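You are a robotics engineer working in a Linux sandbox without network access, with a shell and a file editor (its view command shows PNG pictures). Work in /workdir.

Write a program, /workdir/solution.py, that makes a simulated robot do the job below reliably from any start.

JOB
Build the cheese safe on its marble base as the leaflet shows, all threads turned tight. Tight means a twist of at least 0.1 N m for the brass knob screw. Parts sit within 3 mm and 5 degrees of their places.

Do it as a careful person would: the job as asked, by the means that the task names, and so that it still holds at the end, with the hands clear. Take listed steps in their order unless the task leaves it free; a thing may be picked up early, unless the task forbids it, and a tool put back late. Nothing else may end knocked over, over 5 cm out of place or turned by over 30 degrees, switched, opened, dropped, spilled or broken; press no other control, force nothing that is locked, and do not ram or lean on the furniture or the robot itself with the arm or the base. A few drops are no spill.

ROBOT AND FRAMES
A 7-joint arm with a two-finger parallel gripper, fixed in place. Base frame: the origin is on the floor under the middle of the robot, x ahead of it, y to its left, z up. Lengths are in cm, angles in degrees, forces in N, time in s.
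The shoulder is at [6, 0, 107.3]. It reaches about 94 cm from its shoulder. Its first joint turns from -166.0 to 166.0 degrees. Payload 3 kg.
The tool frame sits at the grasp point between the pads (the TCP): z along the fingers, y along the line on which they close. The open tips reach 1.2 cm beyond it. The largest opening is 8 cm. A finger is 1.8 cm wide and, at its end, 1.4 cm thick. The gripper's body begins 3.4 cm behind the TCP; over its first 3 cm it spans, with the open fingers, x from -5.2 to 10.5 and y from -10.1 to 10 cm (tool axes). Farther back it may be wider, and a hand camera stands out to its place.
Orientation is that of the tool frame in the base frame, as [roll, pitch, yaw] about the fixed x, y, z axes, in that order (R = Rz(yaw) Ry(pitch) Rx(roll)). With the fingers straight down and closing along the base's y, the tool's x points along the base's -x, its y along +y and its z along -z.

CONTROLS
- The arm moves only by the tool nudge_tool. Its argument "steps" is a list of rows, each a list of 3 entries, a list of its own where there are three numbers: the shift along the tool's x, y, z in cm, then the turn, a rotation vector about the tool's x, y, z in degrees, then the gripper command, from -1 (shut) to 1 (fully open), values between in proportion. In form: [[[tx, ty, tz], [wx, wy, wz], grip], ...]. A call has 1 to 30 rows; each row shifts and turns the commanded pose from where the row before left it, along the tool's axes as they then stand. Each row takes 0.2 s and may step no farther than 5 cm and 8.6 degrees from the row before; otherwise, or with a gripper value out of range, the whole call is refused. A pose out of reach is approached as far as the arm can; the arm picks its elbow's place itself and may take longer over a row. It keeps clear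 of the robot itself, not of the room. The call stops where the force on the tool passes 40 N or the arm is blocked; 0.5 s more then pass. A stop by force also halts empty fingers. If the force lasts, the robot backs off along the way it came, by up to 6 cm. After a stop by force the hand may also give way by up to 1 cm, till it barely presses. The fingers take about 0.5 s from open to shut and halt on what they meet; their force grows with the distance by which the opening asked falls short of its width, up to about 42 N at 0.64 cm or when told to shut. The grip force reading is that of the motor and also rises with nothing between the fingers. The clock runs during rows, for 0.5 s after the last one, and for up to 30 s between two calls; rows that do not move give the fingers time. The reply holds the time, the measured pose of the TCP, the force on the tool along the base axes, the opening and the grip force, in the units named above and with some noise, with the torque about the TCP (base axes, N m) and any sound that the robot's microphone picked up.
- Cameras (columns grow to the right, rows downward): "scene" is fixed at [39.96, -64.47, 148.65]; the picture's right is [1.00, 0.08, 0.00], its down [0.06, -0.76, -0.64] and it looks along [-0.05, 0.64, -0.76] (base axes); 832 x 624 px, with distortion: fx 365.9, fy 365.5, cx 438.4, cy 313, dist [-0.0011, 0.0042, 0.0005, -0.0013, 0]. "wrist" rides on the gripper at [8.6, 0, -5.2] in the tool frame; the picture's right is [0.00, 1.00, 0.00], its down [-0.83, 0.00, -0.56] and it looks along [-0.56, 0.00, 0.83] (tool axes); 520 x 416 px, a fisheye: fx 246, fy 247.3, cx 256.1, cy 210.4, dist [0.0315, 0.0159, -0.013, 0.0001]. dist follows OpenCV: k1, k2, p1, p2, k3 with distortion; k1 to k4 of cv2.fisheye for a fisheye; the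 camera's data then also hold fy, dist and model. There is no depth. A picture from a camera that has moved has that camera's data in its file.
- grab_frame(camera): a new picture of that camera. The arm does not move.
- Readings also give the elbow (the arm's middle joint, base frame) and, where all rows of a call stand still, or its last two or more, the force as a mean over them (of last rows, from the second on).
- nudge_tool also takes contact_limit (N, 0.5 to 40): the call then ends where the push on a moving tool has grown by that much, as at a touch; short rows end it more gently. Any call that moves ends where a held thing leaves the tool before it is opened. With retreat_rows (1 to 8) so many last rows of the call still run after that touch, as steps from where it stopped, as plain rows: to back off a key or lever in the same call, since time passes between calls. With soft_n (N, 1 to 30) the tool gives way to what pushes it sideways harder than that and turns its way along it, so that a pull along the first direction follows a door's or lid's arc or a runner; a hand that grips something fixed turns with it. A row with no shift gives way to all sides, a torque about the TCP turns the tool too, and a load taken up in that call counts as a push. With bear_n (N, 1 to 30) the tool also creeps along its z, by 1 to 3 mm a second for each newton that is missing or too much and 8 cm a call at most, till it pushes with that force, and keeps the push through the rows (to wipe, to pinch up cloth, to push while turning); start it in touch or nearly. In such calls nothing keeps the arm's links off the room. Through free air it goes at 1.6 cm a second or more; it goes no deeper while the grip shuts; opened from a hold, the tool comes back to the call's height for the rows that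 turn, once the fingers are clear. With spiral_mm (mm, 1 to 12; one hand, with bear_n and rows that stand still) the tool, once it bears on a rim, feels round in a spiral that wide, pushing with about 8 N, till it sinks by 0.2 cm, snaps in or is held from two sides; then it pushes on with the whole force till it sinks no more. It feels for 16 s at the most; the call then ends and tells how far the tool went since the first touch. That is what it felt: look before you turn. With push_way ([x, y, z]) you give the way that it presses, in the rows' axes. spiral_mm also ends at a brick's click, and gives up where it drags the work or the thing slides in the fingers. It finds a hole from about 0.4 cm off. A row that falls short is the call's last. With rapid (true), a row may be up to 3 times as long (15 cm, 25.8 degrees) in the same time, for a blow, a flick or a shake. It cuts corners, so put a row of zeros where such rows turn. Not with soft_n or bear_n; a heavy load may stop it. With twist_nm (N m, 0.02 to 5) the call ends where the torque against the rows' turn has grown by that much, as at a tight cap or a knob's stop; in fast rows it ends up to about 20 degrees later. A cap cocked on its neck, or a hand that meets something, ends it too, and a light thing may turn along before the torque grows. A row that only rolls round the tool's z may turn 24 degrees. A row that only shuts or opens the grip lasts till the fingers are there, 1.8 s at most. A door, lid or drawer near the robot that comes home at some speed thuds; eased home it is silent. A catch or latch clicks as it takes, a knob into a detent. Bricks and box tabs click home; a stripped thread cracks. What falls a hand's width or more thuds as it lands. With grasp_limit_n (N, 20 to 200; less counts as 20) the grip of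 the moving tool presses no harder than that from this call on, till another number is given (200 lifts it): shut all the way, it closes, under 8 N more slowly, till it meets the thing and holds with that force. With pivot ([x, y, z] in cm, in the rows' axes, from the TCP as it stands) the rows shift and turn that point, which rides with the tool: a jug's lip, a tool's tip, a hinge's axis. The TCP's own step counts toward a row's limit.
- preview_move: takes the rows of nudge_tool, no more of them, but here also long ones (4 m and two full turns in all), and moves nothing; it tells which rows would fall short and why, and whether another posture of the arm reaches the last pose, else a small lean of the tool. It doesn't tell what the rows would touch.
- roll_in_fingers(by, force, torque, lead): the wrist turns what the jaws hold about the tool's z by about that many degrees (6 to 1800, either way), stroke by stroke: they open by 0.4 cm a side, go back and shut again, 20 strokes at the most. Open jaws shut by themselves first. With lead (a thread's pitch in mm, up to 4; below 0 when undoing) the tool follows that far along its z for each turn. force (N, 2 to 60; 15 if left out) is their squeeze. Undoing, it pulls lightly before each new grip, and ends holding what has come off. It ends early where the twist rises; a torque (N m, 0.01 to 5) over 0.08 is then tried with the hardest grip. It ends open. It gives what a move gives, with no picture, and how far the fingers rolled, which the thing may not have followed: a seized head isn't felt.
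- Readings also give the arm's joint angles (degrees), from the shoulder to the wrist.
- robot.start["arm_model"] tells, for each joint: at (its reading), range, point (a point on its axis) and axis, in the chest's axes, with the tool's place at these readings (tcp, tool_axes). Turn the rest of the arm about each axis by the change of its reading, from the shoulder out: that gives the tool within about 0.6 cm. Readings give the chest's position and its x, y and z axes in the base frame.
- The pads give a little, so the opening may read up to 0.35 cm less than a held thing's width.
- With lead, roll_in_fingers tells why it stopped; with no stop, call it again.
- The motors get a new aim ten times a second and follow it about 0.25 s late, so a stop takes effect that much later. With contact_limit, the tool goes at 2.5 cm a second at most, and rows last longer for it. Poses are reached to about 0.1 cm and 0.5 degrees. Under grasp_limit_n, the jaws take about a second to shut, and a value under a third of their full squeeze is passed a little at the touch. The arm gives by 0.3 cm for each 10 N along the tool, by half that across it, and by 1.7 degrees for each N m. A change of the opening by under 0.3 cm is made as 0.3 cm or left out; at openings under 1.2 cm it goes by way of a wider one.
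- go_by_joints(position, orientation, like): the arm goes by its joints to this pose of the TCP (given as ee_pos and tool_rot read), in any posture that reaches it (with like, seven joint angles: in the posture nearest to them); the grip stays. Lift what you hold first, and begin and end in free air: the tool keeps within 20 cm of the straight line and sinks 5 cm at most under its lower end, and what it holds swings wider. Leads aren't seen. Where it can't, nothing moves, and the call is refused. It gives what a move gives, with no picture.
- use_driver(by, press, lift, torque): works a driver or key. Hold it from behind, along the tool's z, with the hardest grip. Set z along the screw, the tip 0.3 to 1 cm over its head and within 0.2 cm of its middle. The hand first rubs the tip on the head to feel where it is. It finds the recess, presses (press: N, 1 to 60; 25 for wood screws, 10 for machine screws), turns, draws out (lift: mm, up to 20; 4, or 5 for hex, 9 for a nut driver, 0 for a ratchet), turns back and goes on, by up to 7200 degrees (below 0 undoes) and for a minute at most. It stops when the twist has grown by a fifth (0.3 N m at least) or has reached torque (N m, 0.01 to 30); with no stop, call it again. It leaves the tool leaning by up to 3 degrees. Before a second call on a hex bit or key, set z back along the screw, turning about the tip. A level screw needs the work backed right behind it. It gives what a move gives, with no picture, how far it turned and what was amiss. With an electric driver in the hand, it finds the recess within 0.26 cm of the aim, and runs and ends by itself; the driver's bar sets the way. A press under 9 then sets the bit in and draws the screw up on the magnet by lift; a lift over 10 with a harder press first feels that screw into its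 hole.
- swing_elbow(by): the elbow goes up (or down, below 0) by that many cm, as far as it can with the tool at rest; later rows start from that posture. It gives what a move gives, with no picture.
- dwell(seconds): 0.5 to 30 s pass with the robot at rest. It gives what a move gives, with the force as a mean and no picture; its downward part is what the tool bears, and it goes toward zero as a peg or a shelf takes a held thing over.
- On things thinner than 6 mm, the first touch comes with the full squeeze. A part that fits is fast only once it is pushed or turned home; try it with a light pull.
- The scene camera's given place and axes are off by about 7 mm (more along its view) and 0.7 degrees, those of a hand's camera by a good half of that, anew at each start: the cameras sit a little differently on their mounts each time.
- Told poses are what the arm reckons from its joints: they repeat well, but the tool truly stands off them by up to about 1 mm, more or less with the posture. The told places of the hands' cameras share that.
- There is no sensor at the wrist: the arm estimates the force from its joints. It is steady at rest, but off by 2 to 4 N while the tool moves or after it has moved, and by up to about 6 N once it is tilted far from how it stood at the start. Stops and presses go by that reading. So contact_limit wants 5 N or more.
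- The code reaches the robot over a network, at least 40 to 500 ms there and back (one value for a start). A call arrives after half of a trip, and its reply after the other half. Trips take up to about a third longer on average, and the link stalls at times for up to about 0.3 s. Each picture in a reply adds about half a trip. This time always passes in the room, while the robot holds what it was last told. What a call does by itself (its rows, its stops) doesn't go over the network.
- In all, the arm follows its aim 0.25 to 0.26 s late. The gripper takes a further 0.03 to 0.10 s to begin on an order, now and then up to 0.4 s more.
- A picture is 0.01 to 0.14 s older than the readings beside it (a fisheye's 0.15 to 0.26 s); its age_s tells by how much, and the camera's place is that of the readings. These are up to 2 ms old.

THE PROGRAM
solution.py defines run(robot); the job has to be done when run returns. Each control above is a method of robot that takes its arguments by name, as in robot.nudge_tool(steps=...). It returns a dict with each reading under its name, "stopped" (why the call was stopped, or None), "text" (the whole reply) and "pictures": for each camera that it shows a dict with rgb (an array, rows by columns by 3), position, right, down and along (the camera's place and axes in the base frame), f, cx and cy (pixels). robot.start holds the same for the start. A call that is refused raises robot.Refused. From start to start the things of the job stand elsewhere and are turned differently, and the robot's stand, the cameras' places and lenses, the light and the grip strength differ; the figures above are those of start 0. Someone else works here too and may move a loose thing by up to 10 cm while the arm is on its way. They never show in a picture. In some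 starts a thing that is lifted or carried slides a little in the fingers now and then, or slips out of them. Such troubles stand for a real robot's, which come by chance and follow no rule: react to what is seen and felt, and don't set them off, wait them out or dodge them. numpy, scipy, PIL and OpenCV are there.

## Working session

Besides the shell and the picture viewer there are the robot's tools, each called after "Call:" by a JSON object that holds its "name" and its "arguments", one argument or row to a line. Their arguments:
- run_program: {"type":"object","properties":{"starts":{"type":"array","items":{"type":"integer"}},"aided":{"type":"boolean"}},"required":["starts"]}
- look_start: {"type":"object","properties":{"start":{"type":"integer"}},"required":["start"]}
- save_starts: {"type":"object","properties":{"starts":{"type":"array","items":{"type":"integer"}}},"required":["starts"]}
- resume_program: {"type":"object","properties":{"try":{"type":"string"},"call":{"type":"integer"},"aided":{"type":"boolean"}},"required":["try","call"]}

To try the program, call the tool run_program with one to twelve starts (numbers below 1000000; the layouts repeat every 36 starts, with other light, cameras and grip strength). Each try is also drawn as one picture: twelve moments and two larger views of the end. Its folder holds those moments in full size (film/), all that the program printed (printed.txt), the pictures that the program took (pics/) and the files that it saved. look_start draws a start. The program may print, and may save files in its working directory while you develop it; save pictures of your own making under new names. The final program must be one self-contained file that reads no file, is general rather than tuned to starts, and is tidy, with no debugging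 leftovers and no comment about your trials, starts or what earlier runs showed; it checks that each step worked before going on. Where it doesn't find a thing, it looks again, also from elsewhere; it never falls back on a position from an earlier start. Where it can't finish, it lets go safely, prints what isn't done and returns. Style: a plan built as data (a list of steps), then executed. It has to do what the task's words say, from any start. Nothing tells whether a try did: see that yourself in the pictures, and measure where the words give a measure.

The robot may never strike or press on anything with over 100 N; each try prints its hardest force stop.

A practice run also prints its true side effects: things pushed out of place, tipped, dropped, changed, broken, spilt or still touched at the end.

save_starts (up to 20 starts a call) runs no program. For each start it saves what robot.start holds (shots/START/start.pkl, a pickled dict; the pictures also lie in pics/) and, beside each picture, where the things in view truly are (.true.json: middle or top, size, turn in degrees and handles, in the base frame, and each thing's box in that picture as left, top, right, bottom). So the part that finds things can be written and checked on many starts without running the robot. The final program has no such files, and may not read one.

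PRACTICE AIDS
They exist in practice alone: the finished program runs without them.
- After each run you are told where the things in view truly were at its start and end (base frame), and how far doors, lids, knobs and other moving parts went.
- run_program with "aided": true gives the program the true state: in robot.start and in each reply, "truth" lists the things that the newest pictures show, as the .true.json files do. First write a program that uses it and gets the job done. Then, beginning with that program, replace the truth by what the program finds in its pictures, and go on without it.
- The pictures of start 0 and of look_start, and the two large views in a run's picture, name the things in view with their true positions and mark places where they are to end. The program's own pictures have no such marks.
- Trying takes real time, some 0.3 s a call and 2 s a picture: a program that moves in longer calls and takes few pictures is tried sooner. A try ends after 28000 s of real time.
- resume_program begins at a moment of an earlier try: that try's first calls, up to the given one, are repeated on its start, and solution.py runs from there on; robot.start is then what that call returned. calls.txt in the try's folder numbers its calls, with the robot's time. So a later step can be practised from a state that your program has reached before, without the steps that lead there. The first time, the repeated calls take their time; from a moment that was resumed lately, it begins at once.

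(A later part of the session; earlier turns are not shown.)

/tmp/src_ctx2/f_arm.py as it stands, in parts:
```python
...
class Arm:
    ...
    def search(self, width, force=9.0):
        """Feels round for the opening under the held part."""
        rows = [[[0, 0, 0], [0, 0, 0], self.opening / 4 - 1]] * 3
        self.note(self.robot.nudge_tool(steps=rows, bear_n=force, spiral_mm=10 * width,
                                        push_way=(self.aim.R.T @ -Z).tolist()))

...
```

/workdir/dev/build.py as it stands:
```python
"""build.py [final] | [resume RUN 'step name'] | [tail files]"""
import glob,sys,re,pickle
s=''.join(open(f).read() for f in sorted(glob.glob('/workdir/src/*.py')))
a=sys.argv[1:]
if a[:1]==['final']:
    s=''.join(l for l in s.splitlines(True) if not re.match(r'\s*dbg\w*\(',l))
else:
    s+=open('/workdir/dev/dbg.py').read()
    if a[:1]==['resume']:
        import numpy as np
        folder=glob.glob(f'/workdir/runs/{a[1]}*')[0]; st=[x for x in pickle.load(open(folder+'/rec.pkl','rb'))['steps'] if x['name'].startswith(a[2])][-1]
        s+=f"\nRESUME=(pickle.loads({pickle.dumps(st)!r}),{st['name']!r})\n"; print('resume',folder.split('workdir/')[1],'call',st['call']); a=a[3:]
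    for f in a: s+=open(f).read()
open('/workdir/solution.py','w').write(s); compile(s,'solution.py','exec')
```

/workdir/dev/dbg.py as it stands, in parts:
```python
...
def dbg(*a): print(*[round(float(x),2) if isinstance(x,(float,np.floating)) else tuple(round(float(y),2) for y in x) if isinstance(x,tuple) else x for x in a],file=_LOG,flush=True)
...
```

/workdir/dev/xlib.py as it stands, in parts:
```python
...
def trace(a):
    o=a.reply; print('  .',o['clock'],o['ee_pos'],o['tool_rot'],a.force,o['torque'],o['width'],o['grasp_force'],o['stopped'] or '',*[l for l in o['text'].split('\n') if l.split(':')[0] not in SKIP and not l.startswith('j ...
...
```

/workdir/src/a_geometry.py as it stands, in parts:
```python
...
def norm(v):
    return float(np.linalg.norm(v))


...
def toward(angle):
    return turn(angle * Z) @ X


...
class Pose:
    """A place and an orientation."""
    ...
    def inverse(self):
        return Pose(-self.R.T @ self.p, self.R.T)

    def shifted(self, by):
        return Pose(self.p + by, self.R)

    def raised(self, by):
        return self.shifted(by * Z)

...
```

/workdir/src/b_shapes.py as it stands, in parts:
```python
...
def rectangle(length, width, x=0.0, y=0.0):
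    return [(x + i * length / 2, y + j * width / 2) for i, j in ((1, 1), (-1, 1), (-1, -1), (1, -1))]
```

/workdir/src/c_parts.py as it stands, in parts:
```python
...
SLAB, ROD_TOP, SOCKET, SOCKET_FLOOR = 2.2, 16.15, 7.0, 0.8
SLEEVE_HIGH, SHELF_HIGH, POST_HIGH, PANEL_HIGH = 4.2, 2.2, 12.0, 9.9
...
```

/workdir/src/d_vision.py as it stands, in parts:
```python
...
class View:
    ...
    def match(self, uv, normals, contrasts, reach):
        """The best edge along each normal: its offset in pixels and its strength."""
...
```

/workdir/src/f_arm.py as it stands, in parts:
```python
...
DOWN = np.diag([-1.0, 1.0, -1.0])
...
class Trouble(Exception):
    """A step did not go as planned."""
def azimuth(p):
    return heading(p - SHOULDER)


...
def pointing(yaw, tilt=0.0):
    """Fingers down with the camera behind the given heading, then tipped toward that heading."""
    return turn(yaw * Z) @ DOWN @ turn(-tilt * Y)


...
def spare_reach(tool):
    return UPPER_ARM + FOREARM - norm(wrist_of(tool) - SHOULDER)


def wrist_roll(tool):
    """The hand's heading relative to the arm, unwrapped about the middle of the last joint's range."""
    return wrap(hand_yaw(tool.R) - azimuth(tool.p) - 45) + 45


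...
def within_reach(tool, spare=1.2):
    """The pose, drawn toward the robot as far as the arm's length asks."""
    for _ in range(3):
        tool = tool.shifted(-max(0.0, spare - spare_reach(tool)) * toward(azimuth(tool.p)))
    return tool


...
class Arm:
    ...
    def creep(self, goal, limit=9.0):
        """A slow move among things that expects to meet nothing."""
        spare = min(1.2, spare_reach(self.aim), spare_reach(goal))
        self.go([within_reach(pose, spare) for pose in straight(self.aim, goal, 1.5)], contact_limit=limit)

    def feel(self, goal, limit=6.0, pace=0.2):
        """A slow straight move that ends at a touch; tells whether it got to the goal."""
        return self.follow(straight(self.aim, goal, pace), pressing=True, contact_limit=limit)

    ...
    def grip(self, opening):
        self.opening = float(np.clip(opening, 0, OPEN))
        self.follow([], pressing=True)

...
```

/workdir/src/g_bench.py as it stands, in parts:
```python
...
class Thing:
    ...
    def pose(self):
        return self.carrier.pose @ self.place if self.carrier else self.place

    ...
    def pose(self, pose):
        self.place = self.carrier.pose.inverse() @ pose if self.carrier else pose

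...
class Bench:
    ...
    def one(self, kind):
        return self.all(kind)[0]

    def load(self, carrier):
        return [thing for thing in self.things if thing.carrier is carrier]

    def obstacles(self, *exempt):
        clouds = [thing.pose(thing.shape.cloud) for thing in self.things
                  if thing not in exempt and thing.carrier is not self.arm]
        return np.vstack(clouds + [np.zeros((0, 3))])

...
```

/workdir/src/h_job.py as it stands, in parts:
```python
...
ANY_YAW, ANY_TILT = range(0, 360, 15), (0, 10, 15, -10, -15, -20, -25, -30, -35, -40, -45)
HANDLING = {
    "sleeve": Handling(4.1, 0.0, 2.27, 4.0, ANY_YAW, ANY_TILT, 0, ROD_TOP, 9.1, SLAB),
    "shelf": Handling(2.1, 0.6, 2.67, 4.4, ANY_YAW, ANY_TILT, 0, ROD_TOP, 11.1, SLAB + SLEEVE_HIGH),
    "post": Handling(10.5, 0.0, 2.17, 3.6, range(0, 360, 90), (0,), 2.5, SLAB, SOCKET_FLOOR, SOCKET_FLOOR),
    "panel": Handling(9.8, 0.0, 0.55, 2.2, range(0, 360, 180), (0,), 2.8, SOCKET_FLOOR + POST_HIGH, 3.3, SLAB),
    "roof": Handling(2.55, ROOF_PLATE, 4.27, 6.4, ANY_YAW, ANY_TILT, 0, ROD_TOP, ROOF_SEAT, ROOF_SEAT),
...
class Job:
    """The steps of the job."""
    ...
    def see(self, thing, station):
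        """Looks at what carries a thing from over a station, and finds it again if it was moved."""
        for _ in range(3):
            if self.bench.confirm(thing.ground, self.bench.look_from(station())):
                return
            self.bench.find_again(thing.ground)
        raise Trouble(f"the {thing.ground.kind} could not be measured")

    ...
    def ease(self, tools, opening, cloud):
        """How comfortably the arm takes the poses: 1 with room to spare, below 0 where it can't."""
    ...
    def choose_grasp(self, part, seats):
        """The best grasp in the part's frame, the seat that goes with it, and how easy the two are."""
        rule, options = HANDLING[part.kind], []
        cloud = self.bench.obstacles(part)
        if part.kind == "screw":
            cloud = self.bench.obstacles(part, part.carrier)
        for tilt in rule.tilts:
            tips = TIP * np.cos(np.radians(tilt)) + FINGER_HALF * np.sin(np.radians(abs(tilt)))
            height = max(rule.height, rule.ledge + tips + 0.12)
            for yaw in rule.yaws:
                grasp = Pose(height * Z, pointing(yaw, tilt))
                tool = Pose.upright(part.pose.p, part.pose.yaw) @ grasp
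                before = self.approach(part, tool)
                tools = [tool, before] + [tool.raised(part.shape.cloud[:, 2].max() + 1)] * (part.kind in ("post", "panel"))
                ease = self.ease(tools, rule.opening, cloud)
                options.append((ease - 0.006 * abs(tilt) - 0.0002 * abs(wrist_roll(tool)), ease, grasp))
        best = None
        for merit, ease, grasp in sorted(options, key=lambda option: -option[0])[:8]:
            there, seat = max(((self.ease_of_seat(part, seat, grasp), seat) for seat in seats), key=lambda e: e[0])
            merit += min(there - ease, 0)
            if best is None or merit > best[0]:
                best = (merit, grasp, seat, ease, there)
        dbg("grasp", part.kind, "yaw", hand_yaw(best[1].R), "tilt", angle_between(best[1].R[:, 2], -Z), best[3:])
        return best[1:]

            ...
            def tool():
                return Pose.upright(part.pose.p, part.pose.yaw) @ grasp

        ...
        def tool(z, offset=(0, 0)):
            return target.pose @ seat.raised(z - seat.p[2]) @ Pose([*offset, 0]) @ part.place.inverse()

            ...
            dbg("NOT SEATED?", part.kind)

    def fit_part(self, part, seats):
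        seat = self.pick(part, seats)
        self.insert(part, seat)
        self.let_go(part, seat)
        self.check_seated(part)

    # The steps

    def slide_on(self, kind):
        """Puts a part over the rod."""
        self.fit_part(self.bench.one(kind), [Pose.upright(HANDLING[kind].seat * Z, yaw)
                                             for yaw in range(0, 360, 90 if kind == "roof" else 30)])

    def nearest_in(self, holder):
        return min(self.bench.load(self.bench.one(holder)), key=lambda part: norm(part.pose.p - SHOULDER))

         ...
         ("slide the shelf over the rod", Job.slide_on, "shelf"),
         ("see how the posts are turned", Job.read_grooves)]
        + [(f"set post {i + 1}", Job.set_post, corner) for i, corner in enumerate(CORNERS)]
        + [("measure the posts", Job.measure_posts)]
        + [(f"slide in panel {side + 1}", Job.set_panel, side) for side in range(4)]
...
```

Call:
{"name": "run_program", "arguments": {
  "starts": [1],
  "aided": true
}}

```text
start 1: the program ran to its end; ended at 1151 s after 430 calls; force stops 0; side effects: none; picture: runs/021_start1/film.png
truly, at the start (base frame, cm): marble base middle [47.3, 50.0, 82.1], turned -41.0 degrees; beech spacer sleeve middle [35.5, 41.4, 76.1], turned 82.0 degrees; round cheese shelf middle [25.7, 55.0, 75.1], turned 157.0 degrees; grooved post middle [10.1, 66.6, 80.8], turned -59.0 degrees; grooved post middle [13.2, 61.5, 80.8], turned -59.0 degrees; grooved post middle [18.3, 64.6, 80.8], turned -59.0 degrees; grooved post middle [15.2, 69.8, 80.8], turned -59.0 degrees; gauze panel middle [62.4, 34.5, 79.7], turned -33.0 degrees; gauze panel middle [64.6, 37.9, 79.7], turned -33.0 degrees; gauze panel middle [66.7, 41.3, 79.7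], turned -33.0 degrees; gauze panel middle [68.9, 44.6, 79.7], turned -33.0 degrees; green safe roof middle [34.9, 72.6, 75.4], turned 138.0 degrees; white china knob middle [53.5, 20.8, 75.0], turned 151.0 degrees; panel holder middle [65.7, 39.6, 75.3], turned -33.0 degrees; cross screwdriver middle [76.5, 28.6, 84.8], turned -105.0 degrees; screwdriver holder middle [76.1, 25.9, 76.2], turned -11.0 degrees
truly, at the end (base frame, cm): marble base middle [47.3, 50.0, 82.1], turned -41.0 degrees; beech spacer sleeve middle [47.3, 49.9, 78.3], turned 70.0 degrees; round cheese shelf middle [47.3, 50.0, 81.5], turned 133.0 degrees; grooved post middle [47.9, 40.0, 80.8], turned 49.0 degrees; grooved post middle [46.6, 59.8, 80.8], turned -130.0 degrees; grooved post middle [37.4, 49.2, 80.8], turned -41.0 degrees; grooved post middle [57.2, 50.7, 80.8], turned 139.0 degrees; gauze panel middle [42.0, 54.5, 81.1], turned 49.0 degrees; gauze panel middle [52.5, 45.3, 81.1], turned 49.0 degrees; gauze panel middle [51.9, 55.3, 81.1], turned 139.0 degrees; green safe roof middle [47.2, 50.0, 87.6], turned 139.0 degrees; white china knob middle [47.2, 49.9, 90.0], turned 169.0 degrees; brass knob screw middle [47.3, 50.0, 90.5], turned -161.0 degrees; cross screwdriver middle [76.7, 28.6, 84.8], turned -108.0 degrees; screwdriver holder middle [76.1, 25.9, 76.2], turned -11.0 degrees; panel holder middle [65.7, 39.6, 75.3], turned -33.0 degrees
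The cheese safe is built.
```

View /workdir/runs/021_start1/film.png

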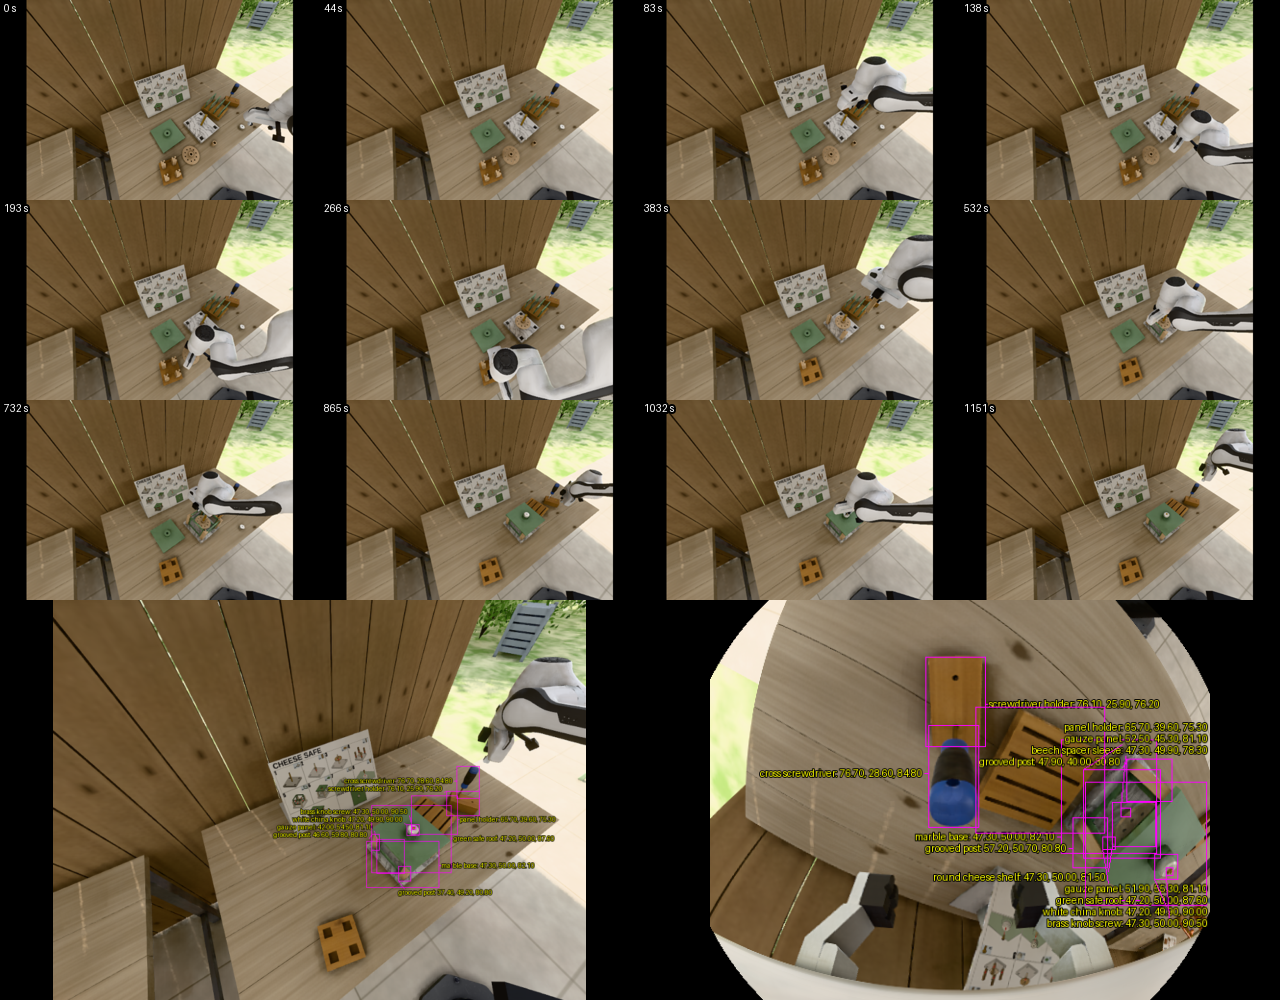

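```bash
cd /workdir && grep -v -e '^  \. ' -e '^   view' runs/021_start1/trace.txt | sed -e 's/ | \[[^]]*\] [-0-9.]*//' -e 's/  */ /g' -e 's/ tilt 0$//' | cut -c1-130
```

```text
STEP find the base call 0 cpu 1
 fit 0 base [5] q1.00 n298 [ 0.36 -0.2 -0.48 0. 0. 1.33] T [-0.16 -0.36 0.49] 90
 fit 1 base [5] q0.24 n298 [0.63 0.3 0.22 0. 0. 5.33] T [-0.15 -2.93 1.19] 76
 fit 2 base [5] q0.34 n298 [-0.1 0.22 -1.84 0. 0. 5.68] T [ 2.25 -0.61 -0.86] 77
find base [(np.float64(2.01), array([47.14, 49.64, 74.52]))]
calibration [ 0.2 -0. 0.52 -0.12 -0.32 0.2 0.3 0.03 -0.57 -0.33] 0.98 [47.14 49.64 74.52]
calibration [ 0.2 0.02 0.49 -0.12 -0.31 0.2 0. 0. -0.02 0.01] 0.98 [47.31 49.88 74. ]
STEP find the parts call 41 cpu 6
 fit 3 roof [4, 3, 5, 1] q1.00 n701 [0.19 0.25 0. 0. 0. 0.1 ] T [ 0.04 -0.04 -0.02] -90
 fit 4 roof [4, 3, 5, 1] q0.52 n682 [0.09 0.24 0. 0. 0. 0.16] T [ 1.98 2.13 -0.02] -90
 fit 5 roof [4, 3, 5, 1] q0.44 n699 [ 0.2 0.11 0. 0. 0. -0.05] T [-2.1 1.88 -0.02] -90
find roof [(np.float64(1.96), array([34.94, 72.56, 73.98])), (np.float64(1.18), array([36.88, 74.73, 73.98]))]
 fit 6 rack [6, 5, 12, 7] q0.76 n624 [-0.05 -0.28 0. 0. 0. -2.62] 
 fit 7 rack [5, 6, 12, 4] q0.59 n618 [ 0.24 -0.15 0. 0. 0. 3.53] 
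 fit 8 rack [6, 5, 12, 7] q0.53 n624 [-0.18 0.27 0. 0. 0. 3.15] 
find rack [(np.float64(1.51), array([65.68, 39.47, 73.98])), (np.float64(1.25), array([62.89, 41.26, 73.98])), (np.float64(1.13), 
 fit 9 block [6, 7, 5, 11] q0.96 n344 [ 0.13 -0.21 0. 0. 0. 1.33] T [-0.02 -0.13 0.03] 0
 fit 10 block [6, 7, 5, 11] q0.27 n341 [ 0.01 0.03 0. 0. 0. -1.58] T [-2.32 2.35 0.03] -69
 fit 11 block [6, 7, 5, 11] q0.34 n344 [-0.04 0.08 0. 0. 0. 1.68] T [2.56 1.37 0.03] 67
find block [(np.float64(2.32), array([76.08, 25.77, 73.98]))]
 fit 12 stand [3, 4, 1, 2] q0.77 n448 [ 0.27 -0.07 0. 0. 0. 1.24] T [ 0.07 -0.03 -0.02] 90
 fit 13 stand [3, 4, 1, 2] q0.37 n448 [-0.06 -0.07 0. 0. 0. 0.17] T [ 1.6 -2.67 -0.02] 131
 fit 14 stand [3, 4, 1, 2] q0.36 n448 [ 0.24 -0.15 0. 0. 0. -0.66] T [-1.95 -2.21 -0.02] 118
find stand [(np.float64(1.37), array([14.27, 65.57, 73.98]))]
 fit 15 shelf [4, 3, 1, 0] q1.00 n416 [ 0.03 -0.02 0. 0. 0. 0. ] T [ 0.08 -0.02 -0.02] -145
 fit 16 shelf [3, 2, 1, 0] q0.21 n400 [-0.3 0.17 0. 0. 0. 0. ] T [-15.04 49.04 -0.02] -133
find shelf [(np.float64(1.98), array([25.78, 54.98, 73.98]))]
 fit 17 leaflet [5, 4, 6, 3] q0.87 n195 [-0.24 1.94 0. 0.09 0. 0.18] 
 fit 18 leaflet [5, 4, 6, 3] q0.89 n195 [-0.37 -1.05 0. 0.12 0. 0.17] 
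 fit 19 leaflet [4, 5, 3, 6] q0.18 n221 [0.3 1.23 0. 2.49 0. 1.45] 
find leaflet [(np.float64(2.07), array([59.23, 75.77, 73.98])), (np.float64(1.98), array([59.24, 75.79, 73.98]))]
 fit 20 knob [6, 11, 12, 7] q0.94 n256 [-0. 0.15 0. 0. 0. 0. ] T [-0. -0.15 -0.02] -151
 fit 21 knob [4, 3, 0, 1] q0.37 n245 [ 0.53 -0.18 0. 0. 0. 0. ] T [-2.97 63.02 -0.02] -151
 fit 22 knob [5, 0, 12, 11] q0.27 n230 [0.24 0.43 0. 0. 0. 0. ] T [27.49 55.88 -0.02] -151
find knob [(np.float64(1.93), array([53.5 , 20.65, 73.98]))]
 fit 23 sleeve [5, 0, 4, 12] q0.95 n357 [0.09 0.04 0. 0. 0. 0. ] T [ 0.09 -0.11 -0.07] -82
 fit 24 sleeve [3, 1, 2, 5] q0.32 n283 [-0.58 -0.97 0. 0. 0. 0. ] T [-20.08 61.88 -0.07] -82
 fit 25 sleeve [3, 2, 1, 4] q0.26 n238 [ 0.1 -0.81 0. 0. 0. 0. ] T [-54.9 37.29 -0.07] -82
find sleeve [(np.float64(2.06), array([35.59, 41.29, 73.98]))]
STEP slide the sleeve over the rod call 41 cpu 26
grasp sleeve yaw 60.0 tilt 0.0 (1.0, 1.0)
 fit 26 sleeve [18] q0.97 n88 [0.03 0.04 0. 0. 0. 0. ] T [ 0.12 -0.07 -0.07] -82
 fit 27 sleeve [19] q0.89 n88 [-0.01 0.01 0.01 0. 0. 0. ] T [ 0.12 -0.06 -0.06] -82
width sleeve 2.3
 fit 28 held sleeve [20] q0.97 n64 [-0.02 -0. -0.03 0.02 0.3 0. ] T [ 0.09 -0.1 -0.06] -82
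 fit 29 base [21] q0.98 n298 [-0.02 -0.02 0.01 0. 0. 0.03] T [ 0.02 -0.15 -0.03] 90
 fit 30 held sleeve [22] q0.94 n64 [ 0.03 -0. -0.01 -0. 0.04 0. ] T [ 0.05 -0.08 -0.07] -82 tilt 1
 fit 31 base [22] q0.98 n291 [-0.01 0.01 -0.02 0. 0. -0.04] T [ 0.01 -0.15 -0.07] 90
down sleeve (0.0, 0.0) -0.05
 fit 32 sleeve [23] q0.89 n46 [0.01 0.01 0.03 0. 0. 0. ] T [ 0.02 -0.15 -0.04] -81
STEP slide the shelf over the rod call 64 cpu 30
grasp shelf yaw 60.0 tilt 0.0 (1.0, 1.0)
 fit 33 shelf [24] q0.99 n104 [ 0.01 -0.03 0. 0. 0. 0. ] T [ 0.1 -0.04 -0.02] -145
 fit 34 shelf [25] q0.98 n104 [-0.01 0.03 0.04 0. 0. 0. ] T [ 0.08 -0.01 0.02] -145
width shelf 2.72
 fit 35 held shelf [26] q0.96 n76 [-0. 0. -0.04 -0.01 0.01 0. ] T [ 0.1 -0.06 0.01] -145
 fit 36 base [27] q0.92 n234 [-0.01 -0.01 -0. 0. 0. 0. ] T [ 0.01 -0.16 -0.05] 90
 fit 37 held shelf [28] q0.96 n76 [ 0. -0. -0.01 -0. 0.02 0. ] T [ 0. -0.09 0.06] -145
 fit 38 base [28] q0.99 n159 [ 0.02 0.01 -0.01 0. 0. -0.05] T [ 0.01 -0.14 -0.05] 90
down shelf (0.0, 0.0) -0.15
 fit 39 shelf [29] q0.86 n73 [0.05 0.05 0.03 0. 0. 0. ] T [ 0.07 -0.1 0.01] -144
STEP see how the posts are turned call 86 cpu 35
 fit 40 stand [30] q0.85 n503 [-0.02 0.01 -0.02 0. 0. 0.07] T [ 0.05 -0.03 -0.04] 90
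 fit 41 stand [32] q0.79 n541 [ 0. 0.01 -0.02 0. 0. -0.02] T [ 0.04 -0.02 -0.04] 90
 fit 42 stand [34] q0.77 n655 [-0.01 -0. -0.03 0. 0. 0.07] T [ 0.04 -0.03 -0.05] 90
 fit 43 post [31, 33, 35] q0.81 n325 [-0. -0. -0.01 -0.09 -0.16 0.13] T [ 0.06 -0.11 -0.03] 90
 fit 44 post [31, 33, 35] q0.69 n342 [-0.01 -0. -0.01 -0.29 -0.05 0.37] T [ 0.06 -0.09 -0.03] -179
 fit 45 post [31, 33, 35] q0.82 n417 [ 0. 0.01 -0.01 0.05 0.23 0.04] T [ 0.06 -0.11 -0.03] -90
 fit 46 post [31, 33, 35] q0.91 n399 [ 0. -0. -0.01 0.13 -0.13 -0. ] T [ 0.06 -0.12 -0.03] 0
 fit 47 post [31, 33, 35] q0.84 n359 [ 0.01 -0. -0.01 -0.1 -0.19 -0.38] T [ 0.04 -0.02 -0.03] 90
 fit 48 post [31, 33, 35] q0.67 n332 [-0. -0.01 -0.01 -0.19 -0.03 -0.23] T [ 0.04 -0.01 -0.03] -180
 fit 49 post [31, 33, 35] q0.79 n418 [-0.02 0. -0.01 0.01 0.2 -0.23] T [ 0.05 -0.01 -0.03] -90
 fit 50 post [31, 33, 35] q0.93 n446 [ 0. 0.01 -0.01 0.19 -0.11 -0.27] T [ 0.05 -0.02 -0.03] 0
 fit 51 post [31, 33, 35] q0.80 n398 [ 0. 0. -0.01 0.02 -0.05 0.24] T [ 0.03 -0.04 -0.03] 91
 fit 52 post [31, 33, 35] q0.64 n367 [ 0.01 0. -0.01 -0.1 -0.03 0.25] T [ 0.03 -0.04 -0.03] -179
 fit 53 post [31, 33, 35] q0.79 n364 [ 0. -0.01 -0.01 -0.01 0.11 0.24] T [ 0.04 -0.04 -0.03] -89
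 fit 54 post [31, 33, 35] q0.94 n395 [-0.01 0. -0.01 0.06 0.02 0.22] T [ 0.04 -0.04 -0.03] 1
 fit 55 post [31, 33, 35] q0.83 n369 [ 0. -0. -0.01 0.07 -0.05 0.24] T [ 0.06 -0.02 -0.03] 91
 fit 56 post [31, 33, 35] q0.73 n390 [ 0. 0. -0.01 0. -0.1 0.56] T [ 0.05 -0.02 -0.03] -179
 fit 57 post [31, 33, 35] q0.84 n358 [ 0. 0. -0. -0.07 0.01 0.29] T [ 0.05 -0.03 -0.02] -89
 fit 58 post [31, 33, 35] q0.95 n351 [ 0. -0. -0.01 0.05 0.04 0.13] T [ 0.06 -0.03 -0.03] 0
STEP set post 1 call 96 cpu 36
grasp post yaw 180.0 tilt 0.0 (0.26, 1.0)
 fit 59 stand [36] q0.92 n560 [ 0.02 -0.01 -0.01 0. 0. 0.05] T [ 0.06 -0.02 -0.03] 90
 fit 60 stand [37] q0.94 n433 [-0.01 0.02 0. 0. 0. -0.04] T [ 0.04 -0.01 -0.02] 90
width post 2.18
 fit 61 held post [38] q0.95 n133 [-0.12 0. 0.01 0.03 0.43 0.07] T [ 0.03 0.02 -0.01] 1
 fit 62 base [39] q0.97 n358 [ 0.03 -0.02 -0. 0. 0. 0.1 ] T [ 0.04 -0.13 -0.05] 90
 fit 63 held post [40] q0.96 n133 [-0.02 -0.01 0.01 -0.06 0.16 0.1 ] T [ 0.1 -0.05 0.01] -0
 fit 64 base [40] q0.75 n163 [0.04 0.03 0.03 0. 0. 0.04] T [ 0.05 -0.08 -0.02] 90
down post (0.0, 0.0) -0.01
 fit 65 post [41] q0.98 n119 [ 0. -0.04 -0.04 0. 0. 0. ] T [ 0.11 0.02 -0.06] 0
STEP set post 2 call 118 cpu 37
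grasp post yaw 180.0 tilt 0.0 (1.0, 0.98)
 fit 66 stand [42] q0.91 n476 [-0. -0.05 0. 0. 0. 0.08] T [ 0.06 -0.05 -0.02] 90
 fit 67 stand [43] q0.92 n351 [ 0. 0.02 -0.01 0. 0. -0.01] T [ 0.05 -0.03 -0.02] 90
width post 2.17
 fit 68 held post [44] q0.95 n133 [-0.11 0. 0. -0.41 0.33 -0.1 ] T [-0.01 -0.04 -0.04] 1
 fit 69 base [45] q0.92 n498 [-0.05 0.03 -0.02 0. 0. 0.07] T [-0.01 -0.09 -0.06] 90
 fit 70 held post [46] q0.98 n133 [-0.01 -0. 0. 0.04 0.02 0.17] T [ 0.05 0.02 -0.04] 0 tilt 1
 fit 71 base [46] q0.83 n248 [ 0.08 -0.02 -0.02 0. 0. 0.39] T [ 0.07 -0.04 -0.07] 91
stuck post (0.0, 0.0) [-0.1 0.04 1.28]
 fit 72 held post [47] q0.97 n133 [ 0. 0. -0. 0.02 0.02 -0.04] T [-0.04 -0.01 -0.02] -0 tilt 1
 fit 73 base [47] q0.83 n244 [-0.04 0.03 -0. 0. 0. -0.05] T [ 0.02 -0.05 -0.05] 90
down post (0.0, 0.0) -0.02
 fit 74 post [48] q0.92 n119 [-0.03 0.04 -0. 0. 0. 0. ] T [ 0.05 -0.08 -0.02] -1
STEP set post 3 call 144 cpu 37
grasp post yaw 90.0 tilt 0.0 (1.0, 0.98)
 fit 75 stand [49] q1.00 n278 [ 0.01 0.02 -0. 0. 0. -0.17] T [ 0.04 -0. -0.02] 90
 fit 76 stand [50] q0.91 n254 [ 0. 0.02 0. 0. 0. -0.03] T [ 0.04 0.01 -0.02] 90
width post 2.17
 fit 77 held post [51] q0.96 n95 [-0.1 0. 0. 0.21 0.58 -0.05] T [ 0.16 -0.02 -0.06] -0
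 fit 78 base [52] q0.92 n440 [-0.05 -0.04 -0. 0. 0. -0.3 ] T [ 0.02 -0.12 -0.05] 90
 fit 79 held post [53] q0.89 n95 [ 0.02 -0. -0. 0.05 -0.08 0.02] T [-0.07 -0.05 -0.02] 0 tilt 1
 fit 80 base [53] q0.92 n201 [-0.04 0.03 -0.02 0. 0. 0. ] T [-0.03 -0.13 -0.06] 90
down post (0.0, 0.0) -0.0
 fit 81 post [54] q0.95 n91 [-0.03 0.03 -0.02 0. 0. 0. ] T [ 0.05 -0.01 -0.03] 0
STEP set post 4 call 167 cpu 38
grasp post yaw 180.0 tilt 0.0 (1.0, 0.98)
 fit 82 stand [55] q0.93 n224 [ 0.02 -0.03 -0.01 0. 0. 0.25] T [ 0.07 -0.01 -0.03] 90
 fit 83 stand [56] q0.97 n223 [-0. 0. 0.01 0. 0. 0.06] T [ 0.06 -0. -0.01] 91
width post 2.17
 fit 84 held post [57] q0.91 n133 [-0.07 0. -0. -0.12 0.03 0.15] T [ 0.07 -0.04 0. ] 0
 fit 85 base [58] q0.92 n723 [ 0.02 -0.06 -0.02 0. 0. -0.17] T [ 0.03 -0.15 -0.06] 90
 fit 86 held post [59] q0.92 n133 [-0.03 -0.01 0.01 0.05 0.18 -0.07] T [ 0.13 -0.12 -0.04] 0
 fit 87 base [59] q0.88 n249 [ 0.04 0.01 -0. 0. 0. -0.07] T [ 0.05 -0.11 -0.05] 90
down post (0.0, 0.0) 0.01
 fit 88 post [60] q0.97 n119 [ 0.02 -0.01 -0.05 0. 0. 0. ] T [ 0.12 -0.11 -0.06] -0
STEP measure the posts call 190 cpu 39
 fit 89 base [61] q0.85 n836 [-0.04 -0. -0.01 0. 0. 0.21] T [ 0.02 -0.14 -0.05] 90
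 fit 90 base [63] q0.85 n836 [ 0.04 0.01 -0.03 0. 0. 0.01] T [ 0.04 -0.11 -0.08] 90
 fit 91 base [65] q0.89 n834 [-0.01 0. -0.03 0. 0. -0.03] T [ 0.03 -0.12 -0.08] 90
 fit 92 post [62, 64, 66] q0.93 n406 [-0. 0. -0. -0. 0.11 -0.15] T [ 0.1 -0.11 -0.02] -0
 fit 93 post [62, 64, 66] q0.87 n411 [-0.01 -0. -0. 0.1 -0.26 0.27] T [ 0.13 -0.03 -0.02] 0
 fit 94 post [62, 64, 66] q0.90 n439 [-0. 0. -0.01 0.04 0.15 -0.1 ] T [ 0.11 -0.06 -0.03] 0
 fit 95 post [62, 64, 66] q0.92 n446 [-0.01 0.01 -0.01 -0.11 0.07 0.44] T [ 0.07 -0.12 -0.03] -0
STEP slide in panel 1 call 200 cpu 39
grasp panel yaw 180.0 tilt 0.0 (0.73, 1.0)
 fit 96 rack [67] q0.78 n450 [ 0.01 -0.02 0. 0. 0. 0.04] T [-0.02 -0.11 -0.02] -180
 fit 97 rack [68] q0.78 n403 [-0. -0.01 0.01 0. 0. -0.08] T [-0.02 -0.11 -0.01] -180
width panel 0.53
 fit 98 held panel [69] q0.94 n101 [-0.02 0. -0.01 -0.04 -0.19 0.03] T [ 0.05 -0.12 -0.03] -180
 fit 99 base [70] q0.91 n673 [ 0.01 -0. -0. 0. 0. -0.14] T [ 0.04 -0.12 -0.05] 90
 fit 100 held panel [71] q0.98 n100 [ 0.01 -0. -0.01 -0.04 0.08 -0.01] T [ 0.04 -0.09 0.01] 180
 fit 101 base [71] q0.90 n621 [0.01 0.01 0.01 0. 0. 0.05] T [ 0.04 -0.1 -0.03] 90
down panel (0.0, 0.0) 0.11
 fit 102 panel [72] q1.00 n52 [-0. -0. 0.05 0. 0. 0. ] T [ 0.06 -0.02 0.08] -180
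panel top 0.04
STEP slide in panel 2 call 227 cpu 40
grasp panel yaw 180.0 tilt 0.0 (0.73, 0.98)
 fit 103 rack [73] q0.85 n372 [-0.01 0.02 0. 0. 0. 0.02] T [-0.02 -0.13 -0.02] -180
 fit 104 rack [74] q0.85 n334 [ 0. -0.03 -0. 0. 0. 0.02] T [-0. -0.11 -0.02] -180
width panel 0.53
 fit 105 held panel [75] q0.94 n100 [-0.01 0. 0. 0.36 -0.01 -0. ] T [ 0.12 -0.04 0.03] 180
 fit 106 base [76] q0.89 n672 [-0. 0.03 -0.01 0. 0. 0.01] T [ 0.02 -0.08 -0.06] 90
 fit 107 held panel [77] q0.89 n100 [ 0.02 0.01 -0.01 -0.09 -0.14 -0.06] T [ 0.02 -0.07 -0.01] 180
 fit 108 base [77] q0.86 n635 [-0.03 0.01 -0.02 0. 0. -0.01] T [-0.01 -0.09 -0.06] 90
down panel (0.0, 0.0) 0.06
 fit 109 panel [78] q0.89 n54 [-0. -0.03 0.01 0. 0. 0. ] T [-0.02 -0.02 0.04] 180
panel top 0.04
STEP slide in panel 3 call 254 cpu 41
grasp panel yaw 180.0 tilt 0.0 (0.73, 1.0)
 fit 110 rack [79] q0.87 n285 [ 0. 0.04 0.02 0. 0. -0.07] T [-0.02 -0.14 -0. ] -180
 fit 111 rack [80] q0.90 n260 [-0.03 -0.03 -0. 0. 0. 0.02] T [ 0.02 -0.13 -0.02] -180
width panel 0.52
 fit 112 held panel [81] q0.91 n98 [-0.03 -0. 0. 0.25 -0.13 -0.07] T [ 0.13 -0.18 0.03] -180
 fit 113 base [82] q0.83 n741 [-0.02 -0.06 0. 0. 0. 0.12] T [ 0.03 -0.15 -0.04] 90
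 fit 114 held panel [83] q0.90 n98 [ 0. 0.01 0. -0.11 0.17 0.04] T [0.09 0.02 0.03] -180
 fit 115 base [83] q0.79 n655 [-0.02 0.02 0.04 0. 0. 0.11] T [ 0. -0.16 -0. ] 90
down panel (0.0, 0.0) 0.01
 fit 116 panel [84] q0.96 n54 [ 0. -0.05 0.06 0. 0. 0. ] T [ 0.05 -0.02 0.09] -180
panel top 0.05
STEP slide in panel 4 call 281 cpu 41
grasp panel yaw 180.0 tilt 0.0 (1.0, 0.98)
 fit 117 rack [85] q0.98 n242 [0. 0.04 0. 0. 0. 0.04] T [-0. -0.15 -0.01] -180
 fit 118 rack [86] q0.96 n235 [ 0. -0.04 -0.01 0. 0. -0.01] T [ 0.02 -0.12 -0.02] -180
width panel 0.53
 fit 119 held panel [87] q0.91 n96 [-0.05 -0. -0. 0.06 -0.12 0.05] T [ 0.09 -0.17 0.01] -180
 fit 120 base [88] q0.83 n733 [ 0.03 0.02 -0. 0. 0. 0.02] T [ 0.01 -0.12 -0.04] 90
 fit 121 held panel [89] q0.92 n98 [ 0.09 0.01 -0.01 -0.05 -0.14 -0.1 ] T [-0.01 0.01 -0.06] 180
 fit 122 base [89] q0.82 n670 [ 0.02 0.01 0.02 0. 0. -0.04] T [ 0.02 -0.1 -0.02] 90
down panel (0.0, 0.0) 0.02
 fit 123 panel [90] q0.95 n56 [-0. 0.08 -0.01 0. 0. 0. ] T [ 0.02 -0.04 0.02] -180
panel top 0.03
STEP put on the roof call 308 cpu 42
grasp roof yaw 15.0 tilt 10.0 (1.0, 1.0)
 fit 124 roof [91] q1.00 n176 [ 0.03 -0.04 -0.03 0. 0. -0.01] T [ 0.09 -0.05 -0.05] -90
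 fit 125 roof [92] q0.85 n165 [ 0.01 0.07 0.01 0. 0. -0.07] T [ 0.04 0.01 -0.01] -90
width roof 4.24
 fit 126 held roof [93] q0.76 n111 [-0.01 0.02 -0.02 0.05 -0.09 -0.29] T [ 0.08 -0.08 0. ] -90
 fit 127 base [94] q0.84 n94 [-0.04 0.03 -0. 0. 0. 0.12] T [-0.03 -0.11 -0.05] 90
 fit 128 base [95] q0.86 n90 [-0.01 -0. -0. 0. 0. 0.02] T [-0.04 -0.12 -0.05] 90
 fit 129 held roof [96] q0.85 n112 [-0. -0.01 -0.02 0.04 0.11 -0.12] T [ 0.01 -0.08 -0.04] -89
down roof (0.0, 0.0) 0.04
 fit 130 roof [97] q0.95 n132 [0.04 0.02 0. 0. 0. 0. ] T [ 0.08 -0.08 -0.02] -90
STEP put on the knob call 333 cpu 45
grasp knob yaw 30.0 tilt 0.0 (1.0, 1.0)
 fit 131 knob [98] q0.95 n64 [0. 0.01 0. 0. 0. 0. ] T [-0. -0.14 -0.02] -151
 fit 132 knob [99] q0.98 n64 [0.03 0.04 0.01 0. 0. 0. ] T [ 0.02 -0.1 -0.01] -151
width knob 3.33
 fit 133 held knob [100] q0.65 n34 [-0.05 -0.01 -0.01 -0.02 0.01 0. ] T [ 0.03 0. -0.07] -151
 fit 134 base [101] q0.98 n160 [ 0.07 -0.01 -0.03 0. 0. -0.16] T [ 0.01 -0.08 -0.07] 90
 fit 135 held knob [102] q0.65 n34 [ 0. 0. -0. -0.01 0.02 0. ] T [ 0.12 0.06 -0.04] -151
 fit 136 base [102] q0.93 n113 [-0.01 0.01 -0.01 0. 0. 0.04] T [-0. -0.08 -0.06] 90
down knob (0.0, 0.0) -0.03
 fit 137 knob [103] q0.98 n64 [-0.01 -0.04 0. 0. 0. 0. ] T [ 0.1 -0.02 -0.02] -151
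STEP set the screw into the knob call 355 cpu 48
grasp screw yaw 90.0 tilt 10.0 (0.32, 1.0)
 fit 138 block [104] q0.78 n144 [ 0. -0.03 -0.01 0. 0. 0.15] T [-0.02 -0.16 0.02] 0
 fit 139 block [105] q0.88 n56 [-0. 0.08 -0. 0. 0. -0.02] T [-0.01 -0.08 0.03] 0
width screw 0.95
 fit 140 held screw [106] q0.96 n28 [-0.17 -0.06 -0. 0.36 -0.15 0. ] T [ 0.16 0.13 -0.03] 0
 fit 141 base [107] q0.97 n237 [-0.01 -0.01 -0.03 0. 0. -0.12] T [ 0. -0.1 -0.07] 90
 fit 142 held screw [108] q0.79 n28 [ 0.11 0.01 0. -0.4 0.07 0. ] T [ 0.17 -0.06 -0.03] 0
 fit 143 base [108] q0.93 n209 [ 0.02 -0.01 -0. 0. 0. 0.02] T [ 0.02 -0.09 -0.05] 90
down screw (0.0, 0.0) -0.02
STEP run the screw in call 378 cpu 51
 fit 144 base [109] q0.90 n206 [-0.01 0.01 -0.03 0. 0. 0.13] T [ 0.01 -0.09 -0.08] 90
 fit 145 base [110] q0.91 n187 [ 0.01 0.04 -0.01 0. 0. -0.01] T [-0.02 -0.05 -0.05] 90
screw top 0.42
STEP tighten the screw call 394 cpu 51
 fit 146 block [111] q0.78 n114 [ 0.02 -0.07 -0.01 0. 0. 0.11] T [-0.01 -0.16 0.02] 1
 fit 147 block [113] q0.77 n120 [ 0.01 0.04 -0. 0. 0. -0.06] T [ 0.01 -0.12 0.03] 1
 fit 148 driver [112, 114] q0.75 n170 [ 0.02 0. 0.02 -1.04 -0.11 0. ] T [0.19 0.26 0. ] 95 tilt 86
grasp driver yaw 90.0 tilt 0.0 (1.0, 0.99)
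 fit 149 block [115] q0.84 n115 [-0. -0.01 -0. 0. 0. -0.11] T [ 0.01 -0.12 0.03] 0
 fit 150 block [116] q0.82 n118 [0. 0.02 0.01 0. 0. 0.07] T [ 0.02 -0.11 0.04] 0
width driver 3.15
 fit 151 held driver [117] q0.74 n81 [ 0.02 -0.01 0. 0.02 -0.16 0. ] T [ 0.1 0.33 -0.03] 96 tilt 86
 fit 152 base [118] q0.93 n201 [-0.01 -0.07 -0.03 0. 0. 0.06] T [ 0.03 -0.11 -0.07] 90
 fit 153 held driver [119] q0.73 n81 [ 0.01 0.01 0. 0.13 -0.11 0. ] T [ 0.1 0.32 -0.06] 97 tilt 86
 fit 154 base [119] q0.93 n194 [-0. 0.01 -0.03 0. 0. -0.06] T [ 0.03 -0.11 -0.07] 90
driven 111.0 the twist has grown -0.05
STEP put the screwdriver back call 420 cpu 52
 fit 155 block [120] q1.00 n86 [-0. -0.11 0. 0. 0. -0.06] T [-0. -0.21 0.03] 0
 fit 156 held driver [121] q0.72 n81 [ 0.01 -0.01 0. -0.2 -0.06 0. ] T [ 0.08 0.32 -0.06] 98 tilt 86
 fit 157 block [121] q1.00 n83 [-0.03 0.05 -0. 0. 0. 0.05] T [-0.02 -0.16 0.03] 0
down driver (0.0, 0.0) 0.04
END cpu 52
```

```bash
cd /workdir && python3 - <<'EOF'
p='src/h_job.py'; s=open(p).read()
s=s.replace('''    # The steps
''','''    # Bringing things within reach

    def draw_near(self, holder, grasps, width, by, most):
        """Slides a holder toward the robot, holding it by one of the grasps, given in its frame."""
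        arm, bench = self.arm, self.bench
        others = bench.obstacles(holder, *bench.load(holder))
        half, inward = holder.shape.cloud[:, :2].max(0), azimuth(holder.pose.p) + 180

        def room(shift):
            beyond = [np.abs(holder.pose.shifted(share * shift).inverse()(others)[:, :2]) - half
                      for share in (0.3, 0.65, 1)]
            corners = holder.pose.shifted(shift)([(x, y, 0) for x, y in rectangle(*2 * half)])
            on_table = min(cv2.pointPolygonTest(np.float32(bench.table_top), tuple(c[:2]), True) for c in corners)
            return min(1.5, on_table + 1, *(b.max(1).min() for b in beyond))

        shifts = [min(most, by / np.cos(np.radians(off))) * toward(inward + off) for off in range(-60, 61, 5)]
        shift = max(shifts, key=lambda s: room(s) - 0.1 * norm(s) + 2 * s @ toward(inward))
        cloud = bench.obstacles(holder, *bench.load(holder))
        grasp = max(grasps, key=lambda g: self.ease([holder.pose @ g, (holder.pose @ g).shifted(shift)], width + 2, cloud)
                    - 0.002 * abs(wrist_roll(holder.pose @ g)))
        dbg("draw", holder.kind, shift, room(shift))
        if room(shift) < 0:
            raise Trouble(f"there is no room to draw the {holder.kind} nearer")
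        arm.grip(width + 2)
        self.see(holder, lambda: holder.pose @ grasp)
        arm.creep(within_reach((holder.pose @ grasp).raised(4), 0.3))
        arm.creep(holder.pose @ grasp)
        arm.grip(0)
        start = arm.pose.p
        if abs(arm.width - width) < 0.3:
            arm.feel(arm.aim.shifted(shift), 30, 0.25)
        arm.grip(width + 2)
        holder.pose = holder.pose.shifted((arm.pose.p - start) * (1, 1, 0))
        arm.creep(within_reach(arm.aim.raised(5)))
        self.see(holder, lambda: holder.pose @ grasp)

    def bring_base_near(self):
        """Draws the base nearer if the hand could not get over its far side."""
        base = self.base
        over = [Pose(base.pose(SOCKET * toward(yaw) + (SOCKET_FLOOR + POST_HIGH + PANEL_HIGH + 0.5) * Z), DOWN)
                for yaw in range(0, 360, 90)]
        lack = 0.4 - min(spare_reach(tool) for tool in over)
        if lack > 0:
            grasps = [Pose((ROD_TOP - 1.6) * Z, pointing(yaw, tilt)) for yaw in ANY_YAW for tilt in (0, 15, 30)]
            self.draw_near(base, grasps, 1.3, lack + 0.8, 14)

    def bring_rack_near(self):
        """Draws the rack nearer by its nearest panel if the hand could not get at the farthest."""
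        rack, height = self.bench.one("rack"), HANDLING["panel"].height
        lack = 0.4 - min(spare_reach(Pose(panel.pose(height * Z), DOWN)) for panel in self.bench.load(rack))
        if lack > 0:
            grasps = [self.nearest_in("rack").place @ Pose(height * Z, pointing(yaw)) for yaw in (0, 180)]
            self.draw_near(rack, grasps, HANDLING["panel"].width, lack + 0.8, 4.5)

    # The steps
''')
s=s.replace('''         ("see how the posts are turned", Job.read_grooves)]''','''         ("bring the base within reach", Job.bring_base_near),
         ("see how the posts are turned", Job.read_grooves)]''')
s=s.replace('''[("measure the posts", Job.measure_posts)]''','''[("measure the posts", Job.measure_posts), ("bring the panels within reach", Job.bring_rack_near)]''')
s=s.replace('''                tools = [tool, before] + [tool.raised(part.shape.cloud[:, 2].max() + 1)] * (part.kind in ("post", "panel"))
''','''                tools = [tool, before]
''')
open(p,'w').write(s)
EOF
cat > dev/sum.py <<'EOF'
"""sum.py RUN [-v]: anomalies in the traces of a run"""
import glob,sys,re
for d in sorted(glob.glob(f'/workdir/runs/{sys.argv[1]}*')):
    out=[]; step=''; low={}; stuck={}
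    for l in open(d+'/trace.txt'):
        l=re.sub(' +',' ',l.strip()); w=l.split(' ')
        if w[0]=='STEP': step=' '.join(w[1:-4]); call=w[-3]
        elif w[0]=='fit':
            m=re.search(r'fit (\d+) (\w+ )?(\w+) \[.*?\] q([\d.]+) n(\d+) \[(.*?)\]',l); q=float(m[4]); x=[float(a) for a in m[6].split()]
            if not step.startswith(('find','see how')) and (q<.55 or max(map(abs,x[:3]))>.3 or max(map(abs,x[3:]))>1.5): out.append(f'[{step}] fit{m[1]} {m[2] or ""}{m[3]} q{q} n{m[5]} {x} '+(l[l.index(" T "):] if " T " in l else ''))
        elif w[0]=='stuck': stuck[step]=stuck.get(step,0)+1
        elif w[0]=='grasp':
            e=[float(a) for a in re.findall(r'[-\d.]+',l[l.index('('):])]
            if min(e)<.2 or float(w[5])>15: out.append(l)
        elif w[0]=='down':
            if abs(float(w[-1]))>.2: out.append(f'[{step}] '+l)
        elif w[0]=='.':
            m=re.search(r'\] [\d.]+ (\S.*)',l)
            if m and 'changed by as much' not in m[1] and not re.match('fingers rolled|the twist',m[1]) and '[' not in m[1][:3]: out.append(f'[{step}] call {w[1]}: {m[1][:170]}')
        elif w[0] in('view','width','calibration','END') or (w[0]=='find' and w[1]!='again' and step.startswith('find')): pass
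        elif l.startswith('panel top') and abs(float(w[2]))<.15 or l.startswith('screw top') and abs(float(w[2])-.42)<.1: pass
        else: out.append(f'[{step}] '+l[:170])
    print('==',d.split('/')[-1],'last:',step,call,'stuck',stuck)
    n=40 if '-v' in sys.argv else 8
    for o in (out if len(out)<=n else out[:n//2]+['...']+out[-n//2:]): print('   ',o)
EOF
python3 dev/build.py; python3 dev/sum.py 021
```

```text
== 021_start1 last: put the screwdriver back 420 stuck {'set post 2': 1}
    [tighten the screw] driven 111.0 the twist has grown -0.05
```

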